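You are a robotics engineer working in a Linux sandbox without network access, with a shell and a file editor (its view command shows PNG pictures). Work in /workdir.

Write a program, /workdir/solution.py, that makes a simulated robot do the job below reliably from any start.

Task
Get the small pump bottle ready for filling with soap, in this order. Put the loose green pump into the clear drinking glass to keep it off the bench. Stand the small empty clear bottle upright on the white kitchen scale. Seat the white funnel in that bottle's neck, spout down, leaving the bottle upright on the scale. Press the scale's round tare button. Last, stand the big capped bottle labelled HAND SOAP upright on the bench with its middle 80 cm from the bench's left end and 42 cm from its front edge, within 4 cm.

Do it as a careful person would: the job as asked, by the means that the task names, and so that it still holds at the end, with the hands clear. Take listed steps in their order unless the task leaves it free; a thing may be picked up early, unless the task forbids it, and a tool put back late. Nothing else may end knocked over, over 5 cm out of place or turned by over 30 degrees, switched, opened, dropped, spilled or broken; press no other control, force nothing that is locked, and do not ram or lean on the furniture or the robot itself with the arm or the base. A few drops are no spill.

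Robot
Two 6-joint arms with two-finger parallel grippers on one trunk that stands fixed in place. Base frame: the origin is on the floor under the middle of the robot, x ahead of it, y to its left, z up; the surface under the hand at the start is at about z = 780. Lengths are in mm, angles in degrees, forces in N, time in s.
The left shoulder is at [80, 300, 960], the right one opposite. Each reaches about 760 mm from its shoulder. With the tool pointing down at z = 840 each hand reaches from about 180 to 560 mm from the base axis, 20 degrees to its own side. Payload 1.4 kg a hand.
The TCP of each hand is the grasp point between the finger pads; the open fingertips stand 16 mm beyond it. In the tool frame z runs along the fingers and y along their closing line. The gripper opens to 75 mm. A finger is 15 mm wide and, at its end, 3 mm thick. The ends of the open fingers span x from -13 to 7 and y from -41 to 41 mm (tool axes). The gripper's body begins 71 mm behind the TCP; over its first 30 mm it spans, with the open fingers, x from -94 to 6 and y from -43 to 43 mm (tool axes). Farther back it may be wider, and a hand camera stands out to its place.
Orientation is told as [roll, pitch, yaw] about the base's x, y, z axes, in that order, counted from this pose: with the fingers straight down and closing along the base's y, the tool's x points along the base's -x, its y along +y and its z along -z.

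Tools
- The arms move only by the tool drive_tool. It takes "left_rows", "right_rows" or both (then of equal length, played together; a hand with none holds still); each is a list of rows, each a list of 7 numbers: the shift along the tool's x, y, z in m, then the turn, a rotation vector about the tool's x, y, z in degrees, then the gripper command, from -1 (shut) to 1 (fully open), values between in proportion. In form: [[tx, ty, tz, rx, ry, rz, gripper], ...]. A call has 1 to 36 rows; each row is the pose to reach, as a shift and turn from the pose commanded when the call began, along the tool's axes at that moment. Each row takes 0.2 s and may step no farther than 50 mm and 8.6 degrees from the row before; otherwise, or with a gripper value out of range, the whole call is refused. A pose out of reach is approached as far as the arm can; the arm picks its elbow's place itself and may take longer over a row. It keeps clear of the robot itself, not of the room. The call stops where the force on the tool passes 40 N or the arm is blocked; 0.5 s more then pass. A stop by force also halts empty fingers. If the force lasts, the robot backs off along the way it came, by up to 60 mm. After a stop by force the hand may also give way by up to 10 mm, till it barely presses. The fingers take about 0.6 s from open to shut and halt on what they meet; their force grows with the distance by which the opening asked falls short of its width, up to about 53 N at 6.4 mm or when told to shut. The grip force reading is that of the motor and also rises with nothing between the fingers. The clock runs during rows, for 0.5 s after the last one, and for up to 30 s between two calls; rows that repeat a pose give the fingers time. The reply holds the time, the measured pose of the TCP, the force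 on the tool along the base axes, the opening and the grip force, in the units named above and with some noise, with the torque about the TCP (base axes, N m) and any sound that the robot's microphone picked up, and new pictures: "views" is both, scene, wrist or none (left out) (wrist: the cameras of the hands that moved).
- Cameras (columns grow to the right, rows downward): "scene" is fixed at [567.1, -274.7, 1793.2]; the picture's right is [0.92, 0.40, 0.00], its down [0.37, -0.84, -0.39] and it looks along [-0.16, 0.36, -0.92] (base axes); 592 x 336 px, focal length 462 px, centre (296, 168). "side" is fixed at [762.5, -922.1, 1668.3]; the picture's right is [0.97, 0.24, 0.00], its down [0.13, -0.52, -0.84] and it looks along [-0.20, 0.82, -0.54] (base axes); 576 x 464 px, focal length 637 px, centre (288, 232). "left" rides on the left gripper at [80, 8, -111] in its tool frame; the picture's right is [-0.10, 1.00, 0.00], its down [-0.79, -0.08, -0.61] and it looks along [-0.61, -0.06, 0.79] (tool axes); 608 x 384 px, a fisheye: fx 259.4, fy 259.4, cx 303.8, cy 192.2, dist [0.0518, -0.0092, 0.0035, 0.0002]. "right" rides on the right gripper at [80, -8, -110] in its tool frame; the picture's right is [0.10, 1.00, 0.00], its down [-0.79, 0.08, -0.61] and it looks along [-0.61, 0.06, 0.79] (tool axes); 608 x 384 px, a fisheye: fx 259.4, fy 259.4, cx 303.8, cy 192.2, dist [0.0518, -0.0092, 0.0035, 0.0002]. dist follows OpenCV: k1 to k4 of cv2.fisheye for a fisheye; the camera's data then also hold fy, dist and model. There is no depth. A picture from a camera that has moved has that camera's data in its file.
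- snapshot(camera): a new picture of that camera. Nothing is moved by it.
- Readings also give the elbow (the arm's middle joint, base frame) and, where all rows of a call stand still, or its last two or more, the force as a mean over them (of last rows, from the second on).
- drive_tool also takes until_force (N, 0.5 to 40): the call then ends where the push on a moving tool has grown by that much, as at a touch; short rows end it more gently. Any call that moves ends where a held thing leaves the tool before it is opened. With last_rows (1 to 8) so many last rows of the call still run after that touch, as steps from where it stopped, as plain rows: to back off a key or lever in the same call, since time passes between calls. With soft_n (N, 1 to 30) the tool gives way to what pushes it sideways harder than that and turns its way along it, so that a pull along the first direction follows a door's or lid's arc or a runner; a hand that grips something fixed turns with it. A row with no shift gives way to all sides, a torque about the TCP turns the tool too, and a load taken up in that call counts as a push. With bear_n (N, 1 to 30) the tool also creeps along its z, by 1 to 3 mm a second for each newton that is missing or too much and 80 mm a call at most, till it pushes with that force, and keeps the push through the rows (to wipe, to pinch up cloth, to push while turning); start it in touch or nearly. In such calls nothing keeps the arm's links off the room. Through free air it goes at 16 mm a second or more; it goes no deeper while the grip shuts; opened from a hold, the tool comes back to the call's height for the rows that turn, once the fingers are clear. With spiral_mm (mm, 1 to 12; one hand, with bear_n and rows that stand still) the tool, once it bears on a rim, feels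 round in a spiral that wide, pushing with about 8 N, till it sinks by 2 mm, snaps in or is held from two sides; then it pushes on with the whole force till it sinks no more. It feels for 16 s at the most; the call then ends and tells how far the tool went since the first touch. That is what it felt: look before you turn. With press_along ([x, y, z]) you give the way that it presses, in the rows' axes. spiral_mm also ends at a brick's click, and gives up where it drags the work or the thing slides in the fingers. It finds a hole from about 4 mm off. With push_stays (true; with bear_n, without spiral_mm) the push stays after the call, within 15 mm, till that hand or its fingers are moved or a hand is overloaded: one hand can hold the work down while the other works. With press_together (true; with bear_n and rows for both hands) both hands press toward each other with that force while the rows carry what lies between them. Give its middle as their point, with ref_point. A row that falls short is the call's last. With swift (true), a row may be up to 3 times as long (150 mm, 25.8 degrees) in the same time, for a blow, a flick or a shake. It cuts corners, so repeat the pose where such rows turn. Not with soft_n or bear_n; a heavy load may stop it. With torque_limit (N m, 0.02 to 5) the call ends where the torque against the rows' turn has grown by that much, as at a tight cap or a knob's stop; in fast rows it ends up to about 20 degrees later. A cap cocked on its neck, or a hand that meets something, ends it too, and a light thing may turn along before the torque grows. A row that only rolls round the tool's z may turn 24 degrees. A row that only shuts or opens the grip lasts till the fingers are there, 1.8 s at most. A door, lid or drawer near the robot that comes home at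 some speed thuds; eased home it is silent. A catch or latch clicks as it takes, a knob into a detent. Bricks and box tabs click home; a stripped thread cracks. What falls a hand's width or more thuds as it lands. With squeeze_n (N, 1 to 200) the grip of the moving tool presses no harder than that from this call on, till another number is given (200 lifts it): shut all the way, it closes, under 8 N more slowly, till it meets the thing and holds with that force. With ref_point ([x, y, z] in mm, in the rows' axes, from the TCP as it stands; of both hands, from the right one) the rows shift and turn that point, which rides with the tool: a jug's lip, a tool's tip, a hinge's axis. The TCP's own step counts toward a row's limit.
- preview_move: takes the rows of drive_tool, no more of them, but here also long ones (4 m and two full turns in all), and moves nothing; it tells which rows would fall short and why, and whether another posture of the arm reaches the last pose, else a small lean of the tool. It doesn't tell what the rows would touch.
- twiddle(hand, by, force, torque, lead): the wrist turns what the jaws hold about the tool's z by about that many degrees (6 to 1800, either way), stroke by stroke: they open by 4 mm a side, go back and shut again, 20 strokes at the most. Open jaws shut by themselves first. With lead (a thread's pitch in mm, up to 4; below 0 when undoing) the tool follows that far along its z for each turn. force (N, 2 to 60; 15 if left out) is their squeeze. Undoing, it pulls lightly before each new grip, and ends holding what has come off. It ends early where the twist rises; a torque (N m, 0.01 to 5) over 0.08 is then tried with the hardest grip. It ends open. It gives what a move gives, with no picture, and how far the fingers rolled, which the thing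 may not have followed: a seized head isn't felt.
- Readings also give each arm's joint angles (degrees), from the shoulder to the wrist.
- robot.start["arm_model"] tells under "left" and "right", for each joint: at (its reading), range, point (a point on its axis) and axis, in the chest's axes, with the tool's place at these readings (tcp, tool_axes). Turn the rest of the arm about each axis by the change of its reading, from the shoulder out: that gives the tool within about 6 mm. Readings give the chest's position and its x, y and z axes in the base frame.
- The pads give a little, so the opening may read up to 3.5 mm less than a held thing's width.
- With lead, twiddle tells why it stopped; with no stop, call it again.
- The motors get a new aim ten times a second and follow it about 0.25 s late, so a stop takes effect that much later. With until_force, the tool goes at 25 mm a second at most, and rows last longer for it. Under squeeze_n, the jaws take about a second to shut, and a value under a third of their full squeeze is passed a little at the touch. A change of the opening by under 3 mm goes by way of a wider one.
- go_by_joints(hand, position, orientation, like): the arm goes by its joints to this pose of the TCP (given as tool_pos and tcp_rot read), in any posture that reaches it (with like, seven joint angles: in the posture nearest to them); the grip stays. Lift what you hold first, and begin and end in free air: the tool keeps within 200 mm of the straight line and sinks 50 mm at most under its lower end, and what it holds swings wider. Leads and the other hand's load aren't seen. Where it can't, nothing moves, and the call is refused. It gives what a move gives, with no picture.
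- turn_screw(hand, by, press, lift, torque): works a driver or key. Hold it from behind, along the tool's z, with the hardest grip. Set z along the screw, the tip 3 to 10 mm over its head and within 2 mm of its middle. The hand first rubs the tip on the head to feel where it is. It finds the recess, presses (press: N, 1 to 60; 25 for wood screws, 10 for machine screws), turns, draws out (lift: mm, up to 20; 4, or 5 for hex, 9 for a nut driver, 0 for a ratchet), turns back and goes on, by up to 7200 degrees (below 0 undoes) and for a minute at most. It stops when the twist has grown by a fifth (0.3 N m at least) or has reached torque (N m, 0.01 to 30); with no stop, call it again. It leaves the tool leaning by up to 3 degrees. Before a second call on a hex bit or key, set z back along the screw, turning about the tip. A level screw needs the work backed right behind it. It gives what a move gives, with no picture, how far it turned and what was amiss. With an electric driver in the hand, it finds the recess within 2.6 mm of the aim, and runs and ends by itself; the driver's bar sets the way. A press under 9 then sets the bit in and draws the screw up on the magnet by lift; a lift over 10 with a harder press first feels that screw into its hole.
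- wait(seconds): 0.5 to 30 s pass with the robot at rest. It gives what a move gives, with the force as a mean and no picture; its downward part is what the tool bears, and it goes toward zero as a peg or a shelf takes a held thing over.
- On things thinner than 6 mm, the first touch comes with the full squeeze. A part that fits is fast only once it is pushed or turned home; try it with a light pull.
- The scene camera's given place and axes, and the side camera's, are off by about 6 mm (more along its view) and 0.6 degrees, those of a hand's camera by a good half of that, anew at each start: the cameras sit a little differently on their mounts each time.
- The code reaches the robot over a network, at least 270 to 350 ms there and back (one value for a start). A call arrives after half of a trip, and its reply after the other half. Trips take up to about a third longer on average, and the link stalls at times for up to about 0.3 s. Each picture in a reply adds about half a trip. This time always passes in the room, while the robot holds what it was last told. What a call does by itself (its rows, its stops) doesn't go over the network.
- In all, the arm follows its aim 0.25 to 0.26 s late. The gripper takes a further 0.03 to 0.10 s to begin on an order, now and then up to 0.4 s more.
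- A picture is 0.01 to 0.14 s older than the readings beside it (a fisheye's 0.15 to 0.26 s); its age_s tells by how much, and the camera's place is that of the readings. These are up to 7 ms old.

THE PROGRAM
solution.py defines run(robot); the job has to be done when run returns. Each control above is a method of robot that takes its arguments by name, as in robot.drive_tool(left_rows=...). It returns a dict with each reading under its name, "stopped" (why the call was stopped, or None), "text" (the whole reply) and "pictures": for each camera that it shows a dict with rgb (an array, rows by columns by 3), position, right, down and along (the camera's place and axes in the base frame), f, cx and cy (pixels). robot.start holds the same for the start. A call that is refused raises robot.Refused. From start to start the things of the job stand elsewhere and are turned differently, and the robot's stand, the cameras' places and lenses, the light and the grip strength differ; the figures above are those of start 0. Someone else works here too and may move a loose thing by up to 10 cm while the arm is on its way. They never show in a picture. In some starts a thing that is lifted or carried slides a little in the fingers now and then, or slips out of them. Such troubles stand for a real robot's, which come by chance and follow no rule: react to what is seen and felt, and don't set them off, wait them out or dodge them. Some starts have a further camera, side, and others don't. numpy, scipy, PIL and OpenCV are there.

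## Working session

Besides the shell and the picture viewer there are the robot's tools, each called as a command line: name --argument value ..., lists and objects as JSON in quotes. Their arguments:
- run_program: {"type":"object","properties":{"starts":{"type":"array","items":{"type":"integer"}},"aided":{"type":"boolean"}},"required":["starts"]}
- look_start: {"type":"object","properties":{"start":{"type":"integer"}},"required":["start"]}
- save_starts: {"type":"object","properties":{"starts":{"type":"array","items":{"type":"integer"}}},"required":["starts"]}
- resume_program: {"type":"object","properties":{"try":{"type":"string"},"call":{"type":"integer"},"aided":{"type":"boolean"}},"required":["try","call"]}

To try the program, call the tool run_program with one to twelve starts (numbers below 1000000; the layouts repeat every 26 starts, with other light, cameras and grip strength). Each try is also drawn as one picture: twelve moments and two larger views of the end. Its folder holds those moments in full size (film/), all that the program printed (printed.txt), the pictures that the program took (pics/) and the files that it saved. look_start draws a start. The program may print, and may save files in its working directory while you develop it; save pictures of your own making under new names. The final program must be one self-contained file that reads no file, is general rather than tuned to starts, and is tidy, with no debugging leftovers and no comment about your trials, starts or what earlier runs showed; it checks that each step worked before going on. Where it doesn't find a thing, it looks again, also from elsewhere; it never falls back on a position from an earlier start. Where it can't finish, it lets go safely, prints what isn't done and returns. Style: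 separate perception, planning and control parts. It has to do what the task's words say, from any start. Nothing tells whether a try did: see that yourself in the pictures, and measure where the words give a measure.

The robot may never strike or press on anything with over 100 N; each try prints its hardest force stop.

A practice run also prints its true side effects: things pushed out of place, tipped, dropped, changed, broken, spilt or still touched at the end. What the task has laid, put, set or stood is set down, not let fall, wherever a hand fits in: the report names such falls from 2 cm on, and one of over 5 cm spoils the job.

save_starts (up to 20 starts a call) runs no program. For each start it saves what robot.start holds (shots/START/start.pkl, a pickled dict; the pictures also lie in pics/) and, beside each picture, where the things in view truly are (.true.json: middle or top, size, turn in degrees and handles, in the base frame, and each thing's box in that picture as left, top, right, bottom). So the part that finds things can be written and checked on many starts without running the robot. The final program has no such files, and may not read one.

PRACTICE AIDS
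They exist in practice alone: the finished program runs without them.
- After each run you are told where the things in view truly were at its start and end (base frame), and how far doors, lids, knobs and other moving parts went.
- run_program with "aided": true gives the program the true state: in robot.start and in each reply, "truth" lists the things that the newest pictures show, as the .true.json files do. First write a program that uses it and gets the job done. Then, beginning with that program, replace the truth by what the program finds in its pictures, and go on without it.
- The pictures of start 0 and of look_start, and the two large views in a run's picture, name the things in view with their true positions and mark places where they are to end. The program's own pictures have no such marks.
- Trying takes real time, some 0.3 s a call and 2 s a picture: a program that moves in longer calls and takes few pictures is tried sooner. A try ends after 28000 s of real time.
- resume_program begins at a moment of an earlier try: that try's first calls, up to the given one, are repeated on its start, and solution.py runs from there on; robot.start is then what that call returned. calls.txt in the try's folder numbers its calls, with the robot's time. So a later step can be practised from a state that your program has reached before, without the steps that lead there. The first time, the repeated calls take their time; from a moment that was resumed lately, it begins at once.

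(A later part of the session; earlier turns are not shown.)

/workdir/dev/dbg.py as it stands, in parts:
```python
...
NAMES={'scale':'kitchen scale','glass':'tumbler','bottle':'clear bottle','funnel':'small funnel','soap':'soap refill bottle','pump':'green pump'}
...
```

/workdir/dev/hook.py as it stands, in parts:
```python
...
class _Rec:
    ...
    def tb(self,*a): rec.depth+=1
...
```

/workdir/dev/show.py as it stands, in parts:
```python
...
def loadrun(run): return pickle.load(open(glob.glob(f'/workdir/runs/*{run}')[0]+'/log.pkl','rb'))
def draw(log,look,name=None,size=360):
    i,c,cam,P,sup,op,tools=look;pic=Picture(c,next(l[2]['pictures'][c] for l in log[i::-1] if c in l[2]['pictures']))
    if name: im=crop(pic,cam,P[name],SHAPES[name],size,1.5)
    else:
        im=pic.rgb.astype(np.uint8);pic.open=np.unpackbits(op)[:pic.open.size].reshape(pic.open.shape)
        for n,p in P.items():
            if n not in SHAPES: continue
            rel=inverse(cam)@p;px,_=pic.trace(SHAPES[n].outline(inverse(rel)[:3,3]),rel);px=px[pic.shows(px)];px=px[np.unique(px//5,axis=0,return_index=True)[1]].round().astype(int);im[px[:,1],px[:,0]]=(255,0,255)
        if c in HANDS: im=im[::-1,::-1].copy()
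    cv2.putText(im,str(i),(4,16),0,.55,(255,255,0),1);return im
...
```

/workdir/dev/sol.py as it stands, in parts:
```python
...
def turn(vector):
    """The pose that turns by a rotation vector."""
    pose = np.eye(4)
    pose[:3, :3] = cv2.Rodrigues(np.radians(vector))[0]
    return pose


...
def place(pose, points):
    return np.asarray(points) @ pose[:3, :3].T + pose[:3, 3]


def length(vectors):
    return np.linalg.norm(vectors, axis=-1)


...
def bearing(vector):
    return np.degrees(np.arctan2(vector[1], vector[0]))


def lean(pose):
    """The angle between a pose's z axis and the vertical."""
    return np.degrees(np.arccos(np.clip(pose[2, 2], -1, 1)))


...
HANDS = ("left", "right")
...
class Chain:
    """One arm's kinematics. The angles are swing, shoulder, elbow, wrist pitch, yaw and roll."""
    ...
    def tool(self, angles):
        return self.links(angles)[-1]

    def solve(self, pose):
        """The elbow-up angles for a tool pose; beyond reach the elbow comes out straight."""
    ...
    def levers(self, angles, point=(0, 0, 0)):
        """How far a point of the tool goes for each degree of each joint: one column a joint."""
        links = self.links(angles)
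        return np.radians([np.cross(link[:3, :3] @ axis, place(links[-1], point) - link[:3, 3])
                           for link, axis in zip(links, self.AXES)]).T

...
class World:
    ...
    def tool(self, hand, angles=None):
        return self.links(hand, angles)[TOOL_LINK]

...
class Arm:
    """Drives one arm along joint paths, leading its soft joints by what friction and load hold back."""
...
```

```bash
cd /workdir/dev; ./tr 017_start6 62 72 150 | grep -v "RECOVER\|VIEW$" | cut -c1-150; ./tr 017_start6 73 200 150 | grep -v "RECOVER\|VIEW$\|find\| move" | cut -c1-130 | head -150
```

```text
 62 move right t 146.6 [ 550.4 -228.1 920.1] err [1.6 2.9 2.6] F [-2.8 -0.8 1.3] w 74.5
 63 look right [ 0.1 -0.3 0.2] sca0.95 soa0.66 fun0.85 bot0.85
 64 true small funnel [653, -219, 816] -> [751, -275, 799]
 64 move right t 149.8 [ 587.7 -226.1 894. ] err [2.1 0. 2.4] F [-4.9 -0.4 0.4] w 74.5
 65 look right [-0.4 1.6 0.1] sca0.94 soa0.69 fun0.21 bot0.89
 65 SEEK_NEARBY funnel
 65 find funnel right 0.26[ 800. -366.] 0.24[ 657. -320.] 0.21[ 692. -168.] 0.21[ 684. -327.]
 65 try funnel 0.40 [ 693. -234. 816.] 0 0
 65 try funnel 0.32 [ 692. -168. 816.] 0 0
 65 try funnel 0.32 [ 657. -320. 816.] 0 0
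 65 LOSE funnel
 65 TROUBLE the funnel is not where it was
 66 move right t 153.7 [ 586.8 -224.7 1011.1] err [-0.6 0.1 -1.7] F [-0.7 -0.5 -1.7] w 74.5
 67 move right t 158.8 [ 74.7 -521.6 1046.1] err [-1.3 1.6 0.2] F [ 0.8 -1.7 1.6] w 74.5
 68 look scene 0 fro0.94 sca0.83 soa0.63 pum0.67 gla0.92 bot0.44 end0.87
 68 look scene 0 fro0.94 sca0.83 soa0.63 pum0.68 gla0.92 bot0.44 end0.87
 68 LOCATE funnel
 68 find funnel scene 0.62[ 705. -252.] 0.53[ 633. -543.] 0.49[ 603. -488.] 0.48[ 573. -627.]
 68 find funnel scene 0.73[ 781. -284.] 0.57[ 764. -262.] 0.51[ 679. -224.] 0.50[ 710. -319.]
 69 move right t 165.6 [ 551.7 -260.2 984.8] err [0.5 3.6 2.2] F [-5.2 -0.4 -0.8] w 74.5
 70 CHOOSE funnel
 70 look right [ 0.4 -0.4 0.5] sca0.97 soa0.59 bot0.85
 70 try funnel 0.89 [ 750. -272. 799.] 67 160
 70 try funnel 0.25 [ 703. -247. 799.] 67 -45
 70 try funnel 0.47 [ 694. -266. 796.] 71 7
 70 try funnel 0.80 [ 749. -267. 799.] 67 164
 70 look right [-0. 0. 0.] fun0.87
 70 look scene 0 fro0.94 sca0.83 soa0.62 pum0.69 gla0.92 bot0.44 end0.87 fun0.84
 70 BRING funnel
 70 plan grasp funnel None
 70 TROUBLE no hand can take the funnel where it is
 71 move right t 168.9 [ 552.5 -260.5 995. ] err [ 0.1 -0.2 -3.6] F [-5.2 -0.3 -1.5] w 74.5
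 72 move right t 173.8 [ 76.2 -521.1 1045.8] err [0. 3. 0.3] F [ 0.7 -1.7 2.9] w 74.5
 73 look scene 0 fro0.94 sca0.82 soa0.63 pum0.68 gla0.92 bot0.43 end0.87 fun0.85
 73 look scene 0 fro0.94 sca0.82 soa0.62 pum0.68 gla0.92 bot0.43 end0.86 fun0.87
 73 BRING funnel
 73 plan grasp funnel None
 73 PICK funnel
 75 look right [ 0.9 -0.2 -0.1] soa0.65 fun0.97
 77 look right [-0. 2.9 0. ] soa0.66 fun0.97
 79 look right [0.2 1. 0.2] soa0.69 fun0.84
 82 look right [ 0.4 -0.4 0.2] soa0.85 fun0.87
 84 grip (0, 12) w 64.5 8.0
 85 look right [ 0.3 -0.5 0.4] soa0.70 fun0.90 grip [-27.1 0.3 71.6 -85.8 139.5 -14.3]
 86 true small funnel [750, -277, 799] -> [750, -277, 817]
 87 look right [ 0.6 -0.9 1.1] soa0.78 fun0.91 grip [-27.1 0.2 71.1 -85.8 139.2 -13.5]
 87 PUT_DOWN funnel right
 88 true small funnel [750, -277, 817] -> [452, -297, 813]
 89 look right [0.3 0.3 1.2] fro0.76 gla0.46 bot0.86 end0.77 fun0.84 grip [-24.8 0.4 71.5 -86.1 139.7 -13.2]
 90 true small funnel [452, -297, 813] -> [454, -296, 799]
 91 look right [-0.2 -0.1 0.1] fro0.79 sca0.17 soa0.36 gla0.61 bot0.84 end0.71 fun0.80 grip [-21.8 0.6 71.8 -87.3 141.7 -11.5]
 91 LET_GO right
 92 grip (75,) w 75.0 0.1
 93 look right [ 0.4 -0.9 -0.5] fro0.81 soa0.48 bot0.76 end0.76 fun0.88
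 95 look right [ 0.3 0.1 -0.7] fro0.85 sca0.17 soa0.63 bot0.80 end0.55 fun0.84
 97 look scene 0 fro0.94 sca0.82 soa0.60 pum0.67 gla0.92 bot0.43 end0.87 fun0.50
 97 look scene 0 fro0.94 sca0.82 soa0.61 pum0.67 gla0.92 bot0.43 end0.87 fun0.61
 97 BRING funnel
 97 plan grasp funnel ('right', 0.6, 'tilt', 10)
 97 PICK funnel
 99 look right [-0.3 0.1 1.4] fro0.95 gla0.83 fun0.62
101 look right [-0.5 -0.3 -0.4] fro0.93 gla0.77 fun0.65
103 look right [-0.8 0.1 -0.8] fro0.86 fun0.68
106 look right [-1.2 0.8 -1.6] fro0.85 fun0.79
108 grip (0, 12) w 64.0 13.9
109 look right [-0.2 0.2 0. ] fro0.86 fun0.84 grip [ 55.5 -0.1 39.2 -113.8 -80.7 56.2]
110 true small funnel [453, -295, 799] -> [453, -295, 820]
111 look right [-0.2 0.1 -0.1] fro0.86 fun0.84 grip [ 55.5 -0.1 38.6 -113.7 -80.7 56.1]
111 PUT_DOWN funnel right
112 true small funnel [453, -295, 820] -> [489, -105, 1016]
113 true small funnel [489, -105, 1016] -> [554, 81, 972]
114 look right [ 1.8 -2.2 -1.5] soa0.67 bot0.68 end0.95 fun0.80 grip [ 56.5 -0.1 37.4 -113.9 -80.7 55.6]
115 true small funnel [554, 81, 972] -> [554, 84, 968]
116 true small funnel [554, 84, 968] -> [554, 84, 964]
117 look right [-0.2 -0. -0.2] soa0.66 bot0.68 end0.96 fun0.81 grip [ 56.3 -0.3 37.7 -113.9 -80.9 55.6]
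118 true clear bottle [548, 79, 862] -> [553, 83, 863]
118 true small funnel [554, 84, 964] -> [561, 91, 962]
119 look right [ 0.1 -0.2 0.7] soa0.61 bot0.45 end0.96 fun0.80 grip [ 56.4 -0.2 37.2 -113.8 -80.8 55.2]
119 SEEK_NEARBY bottle
119 try bottle 0.27 [666. 187. 844.] 0 0
120 true clear bottle [553, 83, 863] -> [548, 79, 862]
120 true small funnel [561, 91, 962] -> [560, 91, 979]
121 true small funnel [560, 91, 979] -> [553, 85, 979]
122 look right [-0.6 1. 0. ] soa0.66 bot0.73 end0.96 fun0.80 grip [ 56.3 -0.4 37.1 -113.8 -80.9 55.2]
123 true small funnel [553, 85, 979] -> [553, 86, 962]
125 look right [-0.8 0.8 -0.8] soa0.66 bot0.72 end0.96 fun0.80 grip [ 56.7 -0.3 37.5 -113.7 -81.1 55. ]
126 true small funnel [553, 86, 963] -> [552, 85, 966]
127 look right [-0.2 0.2 -0.3] soa0.65 bot0.61 end0.96 fun0.81 grip [ 56.4 -0.2 37.5 -113.4 -81.1 55.1]
128 true clear bottle [548, 79, 862] -> [553, 82, 863]
128 true small funnel [552, 85, 966] -> [560, 89, 962]
129 true clear bottle [553, 82, 863] -> [555, 84, 863]
129 true small funnel [560, 89, 962] -> [563, 91, 962]
131 true clear bottle [556, 85, 863] -> [560, 87, 864]
131 true small funnel [564, 91, 961] -> [565, 92, 951]
132 true small funnel [565, 92, 951] -> [562, 89, 949]
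133 look right [ 0.4 -0.7 0.7] soa0.68 bot0.31 end0.98 fun0.74 grip [ 55.1 -0.4 38.7 -113.4 -81.4 55.2]
133 SEEK_NEARBY bottle
134 true clear bottle [558, 86, 864] -> [548, 79, 862]
134 true small funnel [562, 89, 949] -> [562, 89, 973]
135 true small funnel [562, 89, 973] -> [557, 86, 978]
136 look right [ 0.8 -1.3 -0.3] soa0.67 bot0.73 end0.96 fun0.74 grip [ 54.9 -0.5 40.1 -113.5 -81.1 54.8]
137 true small funnel [558, 86, 978] -> [558, 86, 962]
138 true small funnel [558, 86, 962] -> [555, 84, 962]
139 true small funnel [555, 84, 962] -> [556, 85, 968]
140 look right [-0.1 -0. -0.1] soa0.66 bot0.73 end0.97 fun0.77 grip [ 54. -0.7 40.8 -113.7 -81. 54.8]
141 true clear bottle [548, 79, 862] -> [553, 83, 863]
141 true small funnel [556, 85, 968] -> [564, 92, 962]
142 look right [ 0.4 -0.6 0. ] soa0.63 bot0.38 end0.97 fun0.69 grip [ 54.3 -0.8 40.5 -114. -80.9 54.7]
142 SEEK_NEARBY bottle
143 true clear bottle [553, 83, 863] -> [548, 79, 862]
143 true small funnel [564, 92, 962] -> [563, 92, 979]
144 true small funnel [563, 92, 979] -> [555, 86, 978]
145 look right [ 0. -0.1 -0.1] soa0.69 bot0.72 end0.96 fun0.72 grip [ 54.3 -1. 40.1 -114. -80.5 54.6]
146 true small funnel [555, 86, 978] -> [557, 87, 962]
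149 look right [-0.2 1. -0.9] sca0.91 soa0.64 bot0.74 end0.96 fun0.72 grip [ 53.6 -1.2 40.8 -114.5 -80.5 54.5]
150 true clear bottle [548, 79, 862] -> [552, 82, 863]
150 true small funnel [555, 86, 964] -> [562, 91, 962]
151 true clear bottle [552, 82, 863] -> [554, 84, 863]
151 true small funnel [562, 91, 962] -> [564, 94, 962]
152 true clear bottle [554, 84, 863] -> [559, 88, 864]
152 true small funnel [564, 94, 962] -> [568, 97, 960]
153 true clear bottle [559, 88, 864] -> [545, 75, 818]
153 true small funnel [568, 97, 960] -> [564, 93, 940]
154 true clear bottle [545, 75, 818] -> [550, 69, 817]
154 true small funnel [564, 93, 940] -> [568, 94, 950]
155 look right [-0.7 0.5 0.6] sca0.97 soa0.64 bot0.13 end0.97 fun0.43 grip [ 50.8 -1.3 37. -112.7 -79.5 56.4]
155 SEEK_IN_HAND funnel
155 look right [ 0. -0. -0.] fun0.45 grip [ 52.9 -1.5 35.8 -104.4 -73.7 65.1]
155 look right [ 0. -0. -0.] fun0.50 grip [ 53.2 -1.4 35.2 -103. -69.2 64.4]
155 SEEK_NEARBY bottle
155 LOSE bottle
155 TROUBLE the bottle is not where it was
155 PUT_DOWN funnel right
156 true small funnel [568, 94, 950] -> [480, -164, 943]
157 true small funnel [480, -164, 943] -> [455, -252, 804]
158 look right [-0.7 1. -0.1] fro0.80 gla0.92 fun0.66 grip [ 52.8 -1.7 38.9 -114.7 -80.7 54.3]
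159 true small funnel [455, -252, 804] -> [456, -251, 799]
160 look right [-0.3 0.4 0.2] fro0.75 gla0.98 fun0.91 grip [ 51.1 -1.8 48.9 -113. -78.9 55.4]
160 LET_GO right
161 grip (75,) w 74.8 0.1
162 look right [ 0.1 0. -0. ] fro0.82 fun0.95
164 look right [0.2 1. 0.3] fro0.81 gla0.83 fun0.73
167 look scene 0 fro0.94 sca0.82 soa0.62 pum0.68 gla0.93 end0.87 fun0.74
167 look scene 0 fro0.94 sca0.82 soa0.62 pum0.67 gla0.93 end0.87 fun0.74
167 LOCATE bottle
169 CHOOSE bottle
169 look left [-0.1 0.7 0.2] sca0.93 soa0.62 pum0.79 gla0.88 fun0.71
169 try bottle 0.70 [546. 73. 816.] 91 36
169 try bottle 0.48 [523. 56. 817.] 91 -143
169 try bottle 0.48 [546. 72. 813.] 94 -148
169 try bottle 0.45 [527. 62. 819.] 88 39
169 look left [0.1 0. 0. ] bot0.69
169 look scene 0 fro0.94 sca0.83 soa0.61 pum0.68 gla0.93 end0.87 fun0.75 bot0.79
169 BRING bottle
169 plan grasp bottle None
169 PICK bottle
171 look left [-0.5 1.6 0.1] sca0.88 soa0.66 end0.98 bot0.64
173 look left [-1.1 -2. -0.5] sca0.88 soa0.65 end0.95 bot0.62
175 look left [-0.4 -0.2 -0.2] sca0.88 soa0.64 end0.97 bot0.72
178 look left [-0.5 -0.6 -0.6] sca0.86 soa0.61 end0.88 bot0.70
179 grip (0, 15) w 48.5 14.6
180 look left [-0.1 0.1 -0.3] sca0.88 soa0.61 end0.91 bot0.72 grip [ 57.4 0.2 -32.8 -49.4 -46.1 83.7]
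181 true clear bottle [548, 72, 818] -> [547, 73, 837]
182 look left [ 0. -0. -0.2] sca0.88 soa0.59 end0.87 bot0.69 grip [ 57.9 0.2 -32.3 -49.7 -46.4 83.3]
182 PUT_DOWN bottle left
183 true clear bottle [547, 73, 837] -> [406, 248, 819]
184 look left [ 0.1 -1.6 -0.2] fro0.94 sca0.89 end0.97 bot0.83 grip [ 57.5 0. -34.2 -49. -45.6 83.2]
185 true clear bottle [406, 248, 819] -> [405, 251, 800]
186 look left [ 0.2 0.4 -0. ] fro0.93 sca0.81 end0.93 bot0.82 grip [ 57.7 0.1 -34.4 -49. -45.3 82.7]
186 LET_GO left
187 grip (75,) w 74.5 0.0
188 look left [0.1 0.3 0.3] fro0.88 sca0.78 end0.92 bot0.85
190 look left [ 0.7 0.7 -0.5] fro0.95 sca0.95 end0.95 bot0.85
192 look scene 0 fro0.94 sca0.83 soa0.62 pum0.68 gla0.94 end0.87 fun0.77 bot0.67
192 look scene 0 fro0.94 sca0.83 soa0.63 pum0.70 gla0.94 end0.87 fun0.76 bot0.69
192 BRING bottle
192 plan grasp bottle ('left', 2, 'tilt', 30)
192 PICK bottle
194 look left [0.7 0.1 1. ] fro0.91 sca0.92 soa0.80 bot0.76
196 look left [ 0.2 -0.6 0.3] fro0.93 sca0.92 soa0.79 bot0.76
198 look left [ 0. -0.6 -0.1] fro0.95 sca0.91 bot0.75
200 look left [ 0.1 -0.6 0.1] fro0.95 sca0.88 bot0.74
```

```bash
cd /workdir/dev; cat > t32.py <<'E'
from show import *
for d in sorted(glob.glob('/workdir/runs/'+sys.argv[1]+'*')):
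    if not os.path.exists(d+'/log.pkl'): continue
    log,looks,_=loadrun(d.split('/')[-1]);L={l[0]:l for l in looks};T={};print(d)
    for i,l in enumerate(log):
        for t in l[2].get('truth') or []: T[t['name']]=t
        if i in L and {'funnel','bottle'}<=set(L[i][3]) and NAMES['funnel'] in T and 935<T[NAMES['funnel']]['centre'][2]<972:
            f,b=L[i][3]['funnel'],L[i][3]['bottle'];tf,tb=T[NAMES['funnel']],T[NAMES['bottle']]
            ef=place(f,36*Z)-tf['centre'];eb=place(b,64*Z)-tb['centre'];R=turn(-bearing(f[:3,3]-L[i][2][:3,3])*Z)[:3,:3]
            print(i,L[i][1],'efun',R@ef,'ebot',R@eb,'rel',R@(ef-eb),'tilt',tf['tilt'],'%.1f'%lean(f),(R@f[:3,2]*57.3)[:2],'tip',(R@(f[:3,3]-b[:3,3]))[:2])
E
python t32.py 017 | grep -v "^1[0-3]. .*tilt 1[01] " | head -70
```

```text
/workdir/runs/017_start1
94 right efun [-13.4   1.    3.4] ebot [-0.7  1.   0.5] rel [-12.8  -0.1   3. ] tilt 11 13.6 [-9. 10.] tip [  9.8 -11.5]
/workdir/runs/017_start10
78 right efun [-1.4 -5.8 -0.8] ebot [-1.9 -5.7  0.2] rel [ 0.5 -0.2 -1. ] tilt 1 0.1 [-0.1 -0. ] tip [-0.1  2. ]
80 right efun [-0.6 -5.9 -0.5] ebot [-2.  -5.7  0.2] rel [ 1.4 -0.2 -0.7] tilt 1 0.5 [-0.1 -0.5] tip [-0.4  1.5]
82 right efun [-0.9 -4.8 -0. ] ebot [-1.9 -5.7  0.3] rel [ 1.   0.9 -0.3] tilt 1 0.2 [0.2 0.1] tip [-1.4 -0.8]
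/workdir/runs/017_start2
78 left efun [ 6.4  8.1 -0.2] ebot [ 6.6  8.9 -0.2] rel [-0.2 -0.8 -0. ] tilt 0 0.6 [ 0.6 -0.2] tip [-0.6  0.2]
80 left efun [6.2 8.3 0.8] ebot [ 6.6  8.9 -0.2] rel [-0.4 -0.6  1. ] tilt 1 0.3 [-0.3  0. ] tip [0.7 0.4]
/workdir/runs/017_start6
117 right efun [-8.3  3.9  2.4] ebot [-1.6  4.  -0.1] rel [-6.7 -0.1  2.5] tilt 5 0.2 [-0.2  0. ] tip [ 1.2 -0.3]
119 right efun [-9.2  3.7  2.7] ebot [-8.   4.2 -1.1] rel [-1.2 -0.5  3.8] tilt 2 3.5 [-3.5  0.5] tip [12.3  0. ]
125 right efun [-9.4  3.6  2.4] ebot [-1.6  4.  -0.2] rel [-7.8 -0.4  2.6] tilt 5 0.2 [ 0.1 -0.2] tip [0.5 1.8]
127 right efun [-8.6  3.   2.7] ebot [-1.6  4.  -0.2] rel [-7.1 -1.   2.9] tilt 5 0.3 [0.2 0.1] tip [-0.3  0.8]
140 right efun [-11.3   3.8   2.9] ebot [-1.6  4.  -0.2] rel [-9.7 -0.2  3.1] tilt 5 0.2 [0.1 0.2] tip [ 0.2 -0.9]
142 right efun [-12.5   4.5   2.5] ebot [-8.   4.2 -1.2] rel [-4.5  0.2  3.7] tilt 9 3.4 [-3.4  0.2] tip [11.9 -0.2]
149 right efun [-10.8   3.8   2.5] ebot [-1.6  4.  -0.2] rel [-9.2 -0.2  2.7] tilt 5 0.2 [-0.2  0.1] tip [0.8 0.5]
155 right efun [-20.4   7.1   0.1] ebot [ 3.4 12.9 44.8] rel [-23.8  -5.8 -44.7] tilt 34 13.0 [12.6  3. ] tip [-1.8 -0.4]
236 right efun [-1.6  3.7 -0.5] ebot [-1.6  3.2 -0.2] rel [ 0.   0.5 -0.3] tilt 1 0.3 [ 0.3 -0. ] tip [-1.   1.1]
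239 right efun [-1.2  2.8 -0.1] ebot [-1.5  3.1 -0.2] rel [ 0.4 -0.4  0.2] tilt 2 0.7 [-0.7  0. ] tip [0.6 1. ]
```

```bash
cd /workdir/dev; sed -i 's/def draw(log,look,name=None,size=360)/def draw(log,look,name=None,size=int(os.environ.get("SZ",360)))/' show.py; SZ=560 python show.py funnel 017_start1 73 017_start6 106 109 114 140 236
```

```text
(no output)
```

View /workdir/view/a.png

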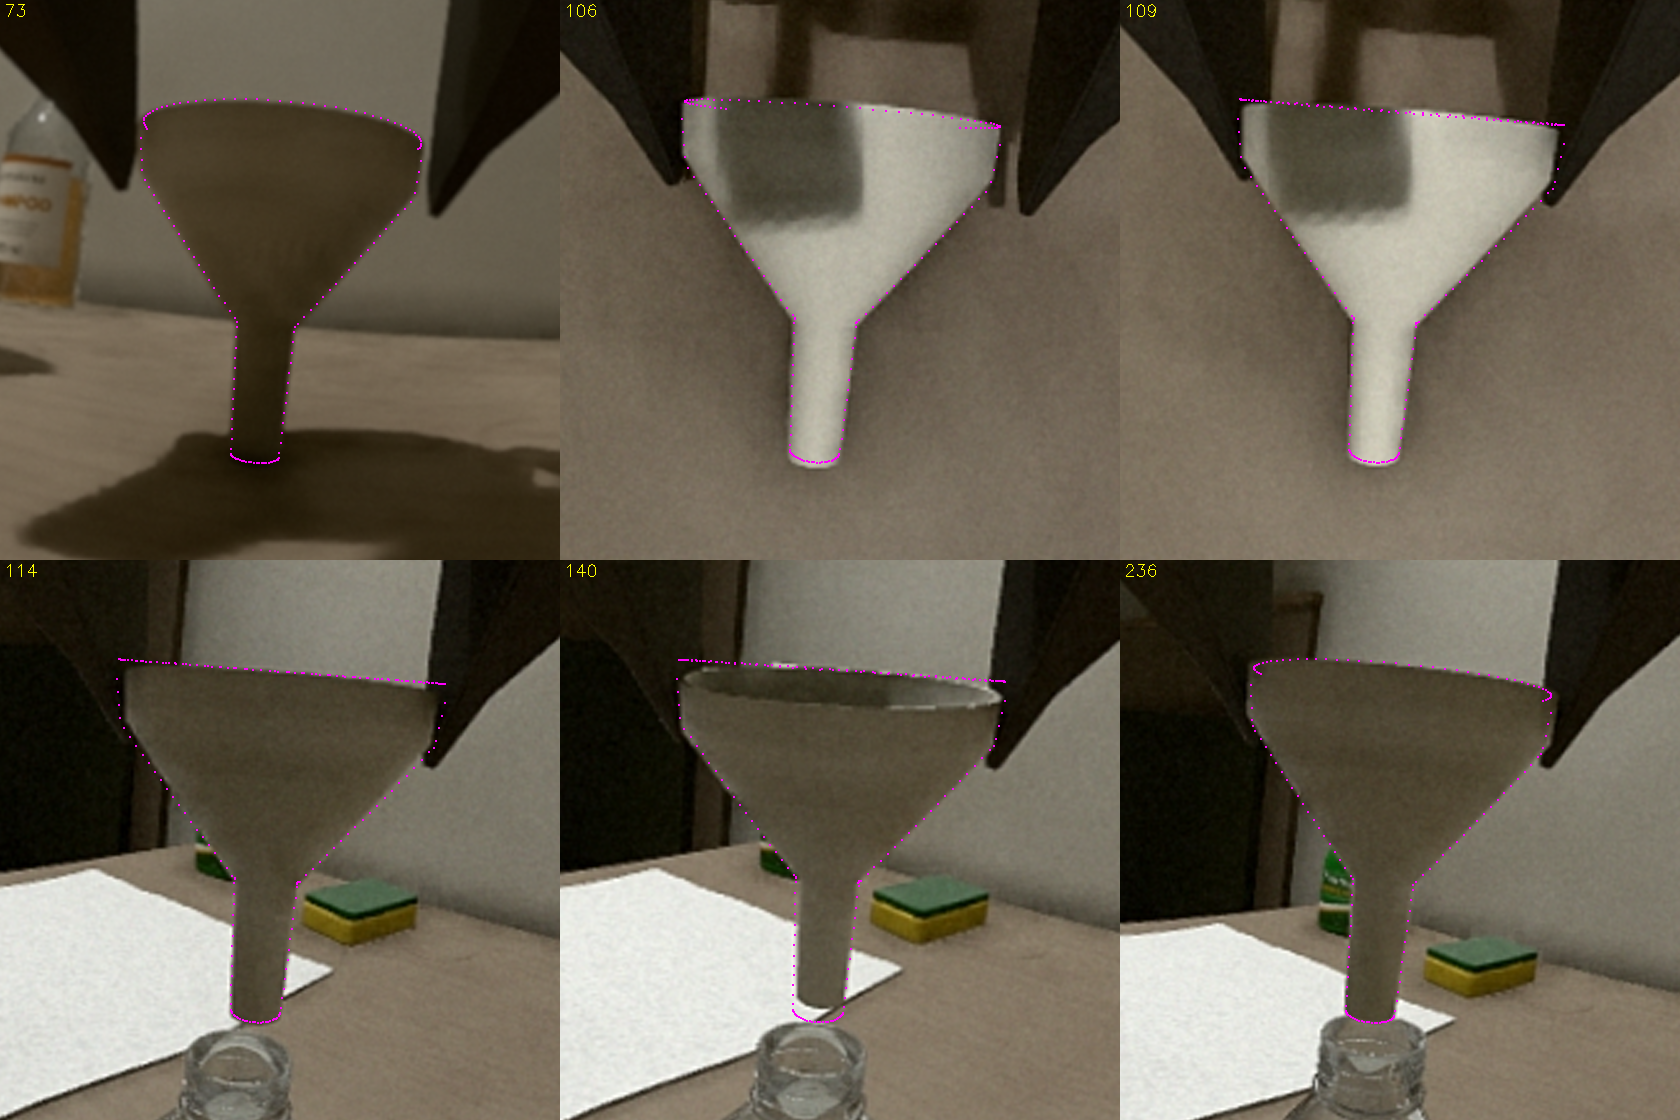

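```bash
cd /workdir/dev; cat > t33.py <<'E'
from show import *
rows=[]
for d in sorted(sum((glob.glob('/workdir/runs/'+a+'*') for a in sys.argv[1:]),[])):
    if not os.path.exists(d+'/log.pkl'): continue
    log,looks,moves=loadrun(d.split('/')[-1]);ch={h:Chain(log[0][2],h) for h in HANDS};R={}
    for h,a0,want,cmd,got,load,held in moves:
        c=ch[h];e=(c.tool(got)-c.tool(want))[:3,3];dz=(c.tool(want)-c.tool(a0))[2,3];dist=length((c.tool(want)-c.tool(a0))[:3,3])
        L=c.levers(got)[2];gain=L@(Arm.GIVE_PER_NM*np.degrees(L)/1000)
        if 6<dist<120: R.setdefault((held,'up' if dz>0 else 'dn'),[]).append(e[2]/gain)
    print(d[-12:],' '.join(f'{k[0]}-{k[1]} {np.mean(v):.2f}±{np.std(v):.2f}({len(v)})' for k,v in sorted(R.items(),key=str) if k[0]!='soap'),'gain %.0f'%gain)
E
python t33.py 012 017; ./tr 017_start2 88 123 150 | grep -v true
```

```text
s/012_start1 bottle-dn 0.24±0.16(6) bottle-up -0.39±0.19(2) pump-dn 0.03±0.19(3) pump-up -0.63±0.00(1) None-dn 0.54±0.56(26) None-up 0.06±0.27(9) gain 4
/012_start11 bottle-dn 0.14±0.42(2) bottle-up -0.55±0.00(1) funnel-dn -0.16±0.24(3) funnel-up -0.24±0.00(1) pump-dn -0.21±0.07(3) pump-up -0.74±0.00(1) None-dn 0.49±0.58(13) None-up -0.30±0.30(5) gain 4
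s/012_start2 bottle-dn -0.04±0.21(2) bottle-up -0.74±0.00(1) None-dn 0.45±0.98(9) None-up -0.27±0.20(6) gain 4
s/012_start6 bottle-dn 0.49±0.00(1) bottle-up -0.98±0.00(1) pump-dn -0.26±0.16(3) pump-up -0.64±0.00(1) None-dn 0.47±0.51(9) None-up -0.11±0.23(6) gain 4
s/012_start7 bottle-dn 0.12±0.26(2) bottle-up -0.85±0.00(1) funnel-dn 0.81±0.45(7) funnel-up -0.29±0.00(1) pump-dn -0.10±0.04(3) pump-up -0.35±0.00(1) None-dn 0.55±0.47(23) None-up -0.00±0.19(7) gain 4
s/012_start9 bottle-dn 0.39±0.23(2) bottle-up -0.51±0.00(1) funnel-dn -0.44±0.13(3) funnel-up -0.51±0.00(1) pump-dn 0.62±0.31(3) pump-up -0.72±0.18(2) None-dn 0.50±0.63(15) None-up -0.17±0.24(6) gain 4
s/017_start1 bottle-dn 0.73±0.34(2) bottle-up -0.66±0.13(2) funnel-dn -0.44±0.00(1) funnel-up -0.30±0.27(7) pump-dn -0.15±0.05(2) pump-up -0.86±0.00(1) None-dn 0.15±0.27(17) None-up -0.13±0.22(7) gain 4
/017_start10 bottle-dn 1.05±0.00(1) bottle-up -0.50±0.00(1) funnel-dn 0.08±0.17(2) funnel-up 0.20±0.00(1) pump-dn -0.68±0.10(2) pump-up 0.35±0.00(1) None-dn -0.05±0.85(18) None-up 0.05±0.16(5) gain 4
s/017_start2 bottle-dn 0.50±0.00(1) bottle-up -0.61±0.00(1) funnel-dn 0.02±0.21(3) funnel-up -0.49±0.00(1) pump-dn -0.41±0.00(2) pump-up -1.33±0.00(1) None-dn 0.32±0.51(16) None-up -0.23±0.31(5) gain 4
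s/017_start6 bottle-dn 0.23±0.19(3) bottle-up -0.47±0.16(3) funnel-dn 0.76±0.94(22) funnel-up -0.16±0.25(7) pump-dn -0.23±0.01(2) pump-up -1.02±0.00(1) None-dn 0.17±0.47(32) None-up -0.28±0.25(11) gain 4
 88 look scene 0 fro0.95 sca0.82 soa0.63 pum0.76 fun0.78 gla0.83 bot0.65 end0.95
 88 look scene 0 fro0.95 sca0.82 soa0.62 pum0.80 fun0.78 gla0.83 bot0.65 end0.94
 88 TARE
 88 plan press ('left', 0.9, 'tilt', 30)
 89 move left t 206.8 [398.7 234.3 866.1] err [-1.3 -0.3 -0.8] F [-0.1 0.2 2. ] w 0.0
 90 look left [ 0.7 0.1 -0.1] fro0.70 sca0.83 soa0.74 pum0.17 fun0.76 gla0.82 bot0.65
 91 move left t 209.8 [399.4 235.7 837.5] err [-0.3 1.3 0.5] F [ 0.1 -0.5 1.5] w 0.0
 92 look left [-0. -0.5 -0.1] fro0.59 sca0.80 soa0.77 pum0.19 fun0.64 gla0.86 bot0.66
 93 move left t 212.5 [398.7 234.4 823.5] err [-1.1 0. -0.5] F [-1.9 0.4 2.8] w 0.0
 94 TEXT None ['heard: click']
 94 move left t 214.6 [400.1 234.5 816.9] err [0.2 0.2 2. ] F [-0.1 0.4 3.8] w 0.0
 95 move left t 216.8 [399.7 233.1 816. ] err [-0.2 -1.3 5.2] F [-1.7 0.9 6.8] w 0.0
 96 move left t 219.5 [399.4 234.4 867. ] err [-0.4 -0.1 0.1] F [ 0.5 -0.1 -3.3] w 0.0
 96 REVIEW
 97 move left t 225.6 [ 76.8 530. 1051.6] err [2.5 0.4 0.4] F [-0.9 -0.8 -0.6] w 0.0
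 98 look scene 0 fro0.95 sca0.83 soa0.59 pum0.80 fun0.78 gla0.85 bot0.64 end0.95
 98 look scene 0 fro0.95 sca0.83 soa0.59 pum0.78 fun0.78 gla0.85 bot0.64 end0.95
 98 BRING soap
 98 plan grasp soap ('left', 1.1, 'tilt', 55)
 98 PICK soap
 99 move left t 232.2 [ 586. 141.5 1018.8] err [-2.6 -2.8 -0.1] F [-1.8 1.3 0.4] w 75.0
100 look left [ 0.2 0.5 -1.1] soa0.63
101 move left t 235.3 [624.3 133.5 996.1] err [ 0.9 -0.2 2.7] F [-4.9 0.8 -1.2] w 75.0
102 look left [-0.2 -1.5 -0.1] soa0.66
103 move left t 238.6 [654.5 125.7 972.5] err [-0.1 -0.7 2.1] F [-6.7 1.4 -0.9] w 75.0
104 look left [ 0.1 -0.4 0.7] soa0.64
105 move left t 241.5 [681.6 118. 952.8] err [-0.2 -0.6 2.8] F [-7.3 1.6 -1.9] w 75.0
106 look left [ 0.2 -0.1 0.8] soa0.65
107 move left t 244.0 [681.9 118.1 953.7] err [ 0.9 -0.5 3.6] F [-5.4 0.4 -1.6] w 75.0
108 move left t 245.7 [680.4 119.9 946.2] err [-0.5 1.2 -3.7] F [ 3.7 -1.1 1.8] w 75.0
109 move left t 247.4 [681.2 118.5 951.6] err [ 0.3 -0.2 1.6] F [-8.2 2.6 -0.4] w 75.0
110 grip (0, 200) w 31.4 50.4
111 look left [-0.1 -0. -0. ] soa0.67 grip [ 139.7 -0.6 100.6 -17.5 -123. 8.7]
112 move left t 253.6 [683.6 118.6 980.1] err [1.8 0.2 5.6] F [-11.8 3.3 -7.2] w 31.4
113 look left [-0. -0. 0.] soa0.65 grip [ 139.3 -0.7 101.2 -17.3 -122.4 9. ]
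113 PUT_DOWN soap left
114 move left t 257.2 [641.8 9.3 979.5] err [-1. -2.5 3. ] F [ 1.1 -1. -3.7] w 31.4
115 look left [-0. -0. -0.] soa0.67 grip [ 140.2 -0.9 100.3 -17.3 -122.6 8.7]
116 move left t 262.5 [643.2 11.3 952. ] err [-1.1 0.8 4.1] F [-2. 0.1 3.3] w 31.4
117 look left [ 0. 0. -0.] soa0.70 grip [ 140.7 -0.8 99. -17.4 -122.5 8.4]
117 LET_GO left
118 grip (75,) w 75.0 0.2
119 look left [-0.6 -0.2 0.3] soa0.73
120 move left t 268.8 [588. 38.8 987.6] err [ 0.9 -0. -2.8] F [ 5.9 -2.8 0.8] w 75.0
121 look left [-0.2 0.6 -2.2] soa0.62
121 REVIEW
122 move left t 275.7 [ 75.8 530.4 1054.2] err [1.6 0.6 3.2] F [2. 0.8 1. ] w 75.0
123 look scene 0 fro0.95 sca0.82 soa0.61 pum0.80 fun0.78 gla0.83 bot0.66 end0.95
123 look scene 0 fro0.95 sca0.82 soa0.64 pum0.80 fun0.78 gla0.83 bot0.66 end0.95
```

```bash
cd /workdir/dev; cat > t34.py <<'E'
from show import *
np.set_printoptions(precision=2)
rows=[]
for d in sorted(sum((glob.glob('/workdir/runs/'+a+'*') for a in sys.argv[1:]),[])):
    if not os.path.exists(d+'/log.pkl'): continue
    log,looks,moves=loadrun(d.split('/')[-1]);ch={h:Chain(log[0][2],h) for h in HANDS}
    for h,a0,want,cmd,got,load,held in moves:
        c=ch[h];dist=length((c.tool(want)-c.tool(a0))[:3,3])
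        if 6<dist<130 and held!='soap' and length((c.tool(want)-c.tool(got))[:3,3])<10:
            lv=np.sin(np.radians(np.cumsum(got[1:4])))*(2,1,.5);ld=np.r_[0,np.cumsum(lv[::-1])[::-1],0,0]
            rows.append((got-a0,cmd-got,ld,Arm.GIVE_PER_NM*np.degrees(c.levers(got)[2])/1000,held,d+h))
print(len(rows))
for j in range(6):
    R=[r for r in rows if abs(r[0][j])>1.0];y=np.array([r[1][j] for r in R])
    A=np.array([[np.sign(r[0][j]),np.sign(r[0][j])*abs(r[2][j]),1,r[2][j]]+[r[3][j]*(r[4]==n) for n in('pump','bottle','funnel')] for r in R])
    w=np.ones(len(y))
    for _ in range(8):
        x=np.linalg.solve(A.T@(A*w[:,None])+1e-2*np.eye(7),A.T@(w*y));e=y-A@x;w=1/(1+(e/.2)**2)
    e0=y-(Arm.SAG[j]+A[:,0]*Arm.FRICTION[j])
    per={}
    for r,ee in zip(R,e): per.setdefault(r[5],[]).append(ee*np.sign(r[0][j]))
    print(j,len(R),x,'mad %.3f was %.3f'%(np.mean(abs(e)),np.mean(abs(e0))),np.array([np.mean(v) for v in per.values() if len(v)>8]))
E
python t34.py 012 017;  python show.py pump 017_start2 33 35 37 39 90 92 017_start6 37 39 41 169
```

```text
356
0 42 [0.19 0.   0.02 0.   0.   0.   0.  ] mad 0.092 was 0.094 [-0.05]
1 264 [ 0.32  0.21  0.03 -0.05  0.44 -0.    0.07] mad 0.155 was 0.268 [ 0.04  0.03 -0.05 -0.    0.05 -0.02  0.14  0.02 -0.    0.02 -0.07  0.04  0.03]
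2 288 [-0.05  0.4  -0.19  0.04  0.19 -0.88 -0.13] mad 0.268 was 0.319 [-0.07 -0.09  0.1   0.06 -0.   -0.   -0.21 -0.04 -0.11 -0.02 -0.07  0.01  0.05  0.02]
3 305 [0.17 0.57 0.02 0.29 0.11 0.66 0.13] mad 0.272 was 0.365 [ 0.09 -0.02  0.1   0.19  0.05 -0.05 -0.2  -0.14 -0.09  0.03 -0.04  0.03  0.03 -0.05]
4 20 [ 0.44  0.    0.08  0.    0.    0.06 -0.56] mad 0.132 was 0.246 []
5 39 [ 0.21  0.   -0.01  0.   -0.25  0.   -0.12] mad 0.157 was 0.160 []
```

View /workdir/view/a.png

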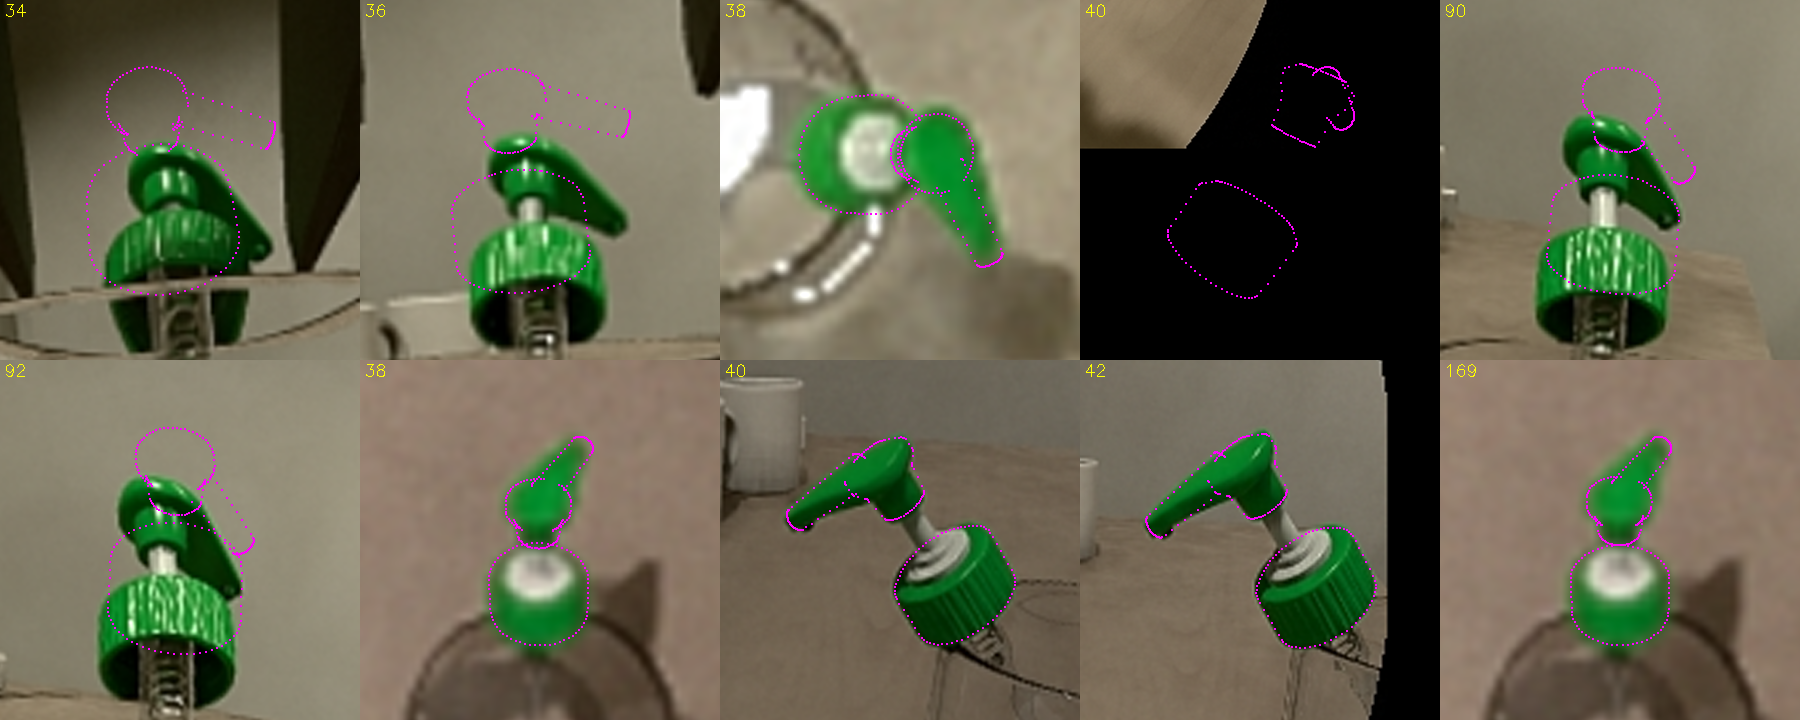

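```bash
cd /workdir/dev; cat > t35.py <<'E'
from show import *
np.set_printoptions(precision=2)
rows=[]
for d in sorted(sum((glob.glob('/workdir/runs/'+a+'*') for a in sys.argv[1:]),[])):
    if not os.path.exists(d+'/log.pkl'): continue
    log,looks,moves=loadrun(d.split('/')[-1]);ch={h:Chain(log[0][2],h) for h in HANDS}
    for h,a0,want,cmd,got,load,held in moves:
        c=ch[h];dist=length((c.tool(want)-c.tool(a0))[:3,3])
        if 6<dist<130 and held!='soap' and length((c.tool(want)-c.tool(got))[:3,3])<8 and (abs(got-a0)[1:4]>.8).all():
            lv=np.sin(np.radians(np.cumsum(got[1:4])))*(2,1,.5);ld=np.cumsum(lv[::-1])[::-1]
            rows.append((np.sign(got-a0)[1:4],(cmd-got)[1:4],ld,(Arm.GIVE_PER_NM*np.degrees(c.levers(got)[2])/1000)[1:4],held,c.levers(got)[:,1:4]))
print(len(rows))
for use in ([0,1,2,3],[0,1,2],[0,2]):
    A=[];y=[];e0=[]
    for s,l,ld,ll,held,J in rows:
        W=np.vstack([J,2*np.eye(3)]);F=[np.diag(s),np.diag(s*abs(ld)),np.eye(3),np.diag(ld)]
        A.append(W@np.c_[np.hstack([F[u] for u in use]),np.array([ll*(held==n) for n in('pump','bottle','funnel')]).T]);y.append(W@l);e0.append(W@(l-Arm.SAG[1:4]-s*Arm.FRICTION[1:4]))
    A=np.array(A);y=np.array(y);w=np.ones(len(y))
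    for _ in range(8):
        x=np.linalg.lstsq((A*w[:,None,None]).reshape(-1,A.shape[2]),(y*w[:,None]).ravel(),rcond=None)[0];e=y-A@x;w=1/np.sqrt(1+(length(e)/2.5)**2)
    print(x,abs(e).mean(0),abs(np.array(e0)).mean(0))
E
python t35.py 012 017
```

```text
228
[ 0.28  0.21  0.29  0.21  0.19  0.34  0.03 -0.18  0.05 -0.05  0.04  0.14  0.17  0.07  0.07] [0.51 0.2  0.88 0.31 0.53 0.51] [0.6  0.24 1.87 0.5  0.63 0.69]
[ 0.3   0.18  0.3   0.2   0.23  0.35 -0.09 -0.13  0.08  0.14  0.09  0.08] [0.51 0.21 0.9  0.32 0.53 0.51] [0.6  0.24 1.87 0.5  0.63 0.69]
[ 0.74  0.41  0.44 -0.04 -0.13  0.12  0.27  0.25  0.18] [0.61 0.24 1.11 0.37 0.54 0.54] [0.6  0.24 1.87 0.5  0.63 0.69]
```

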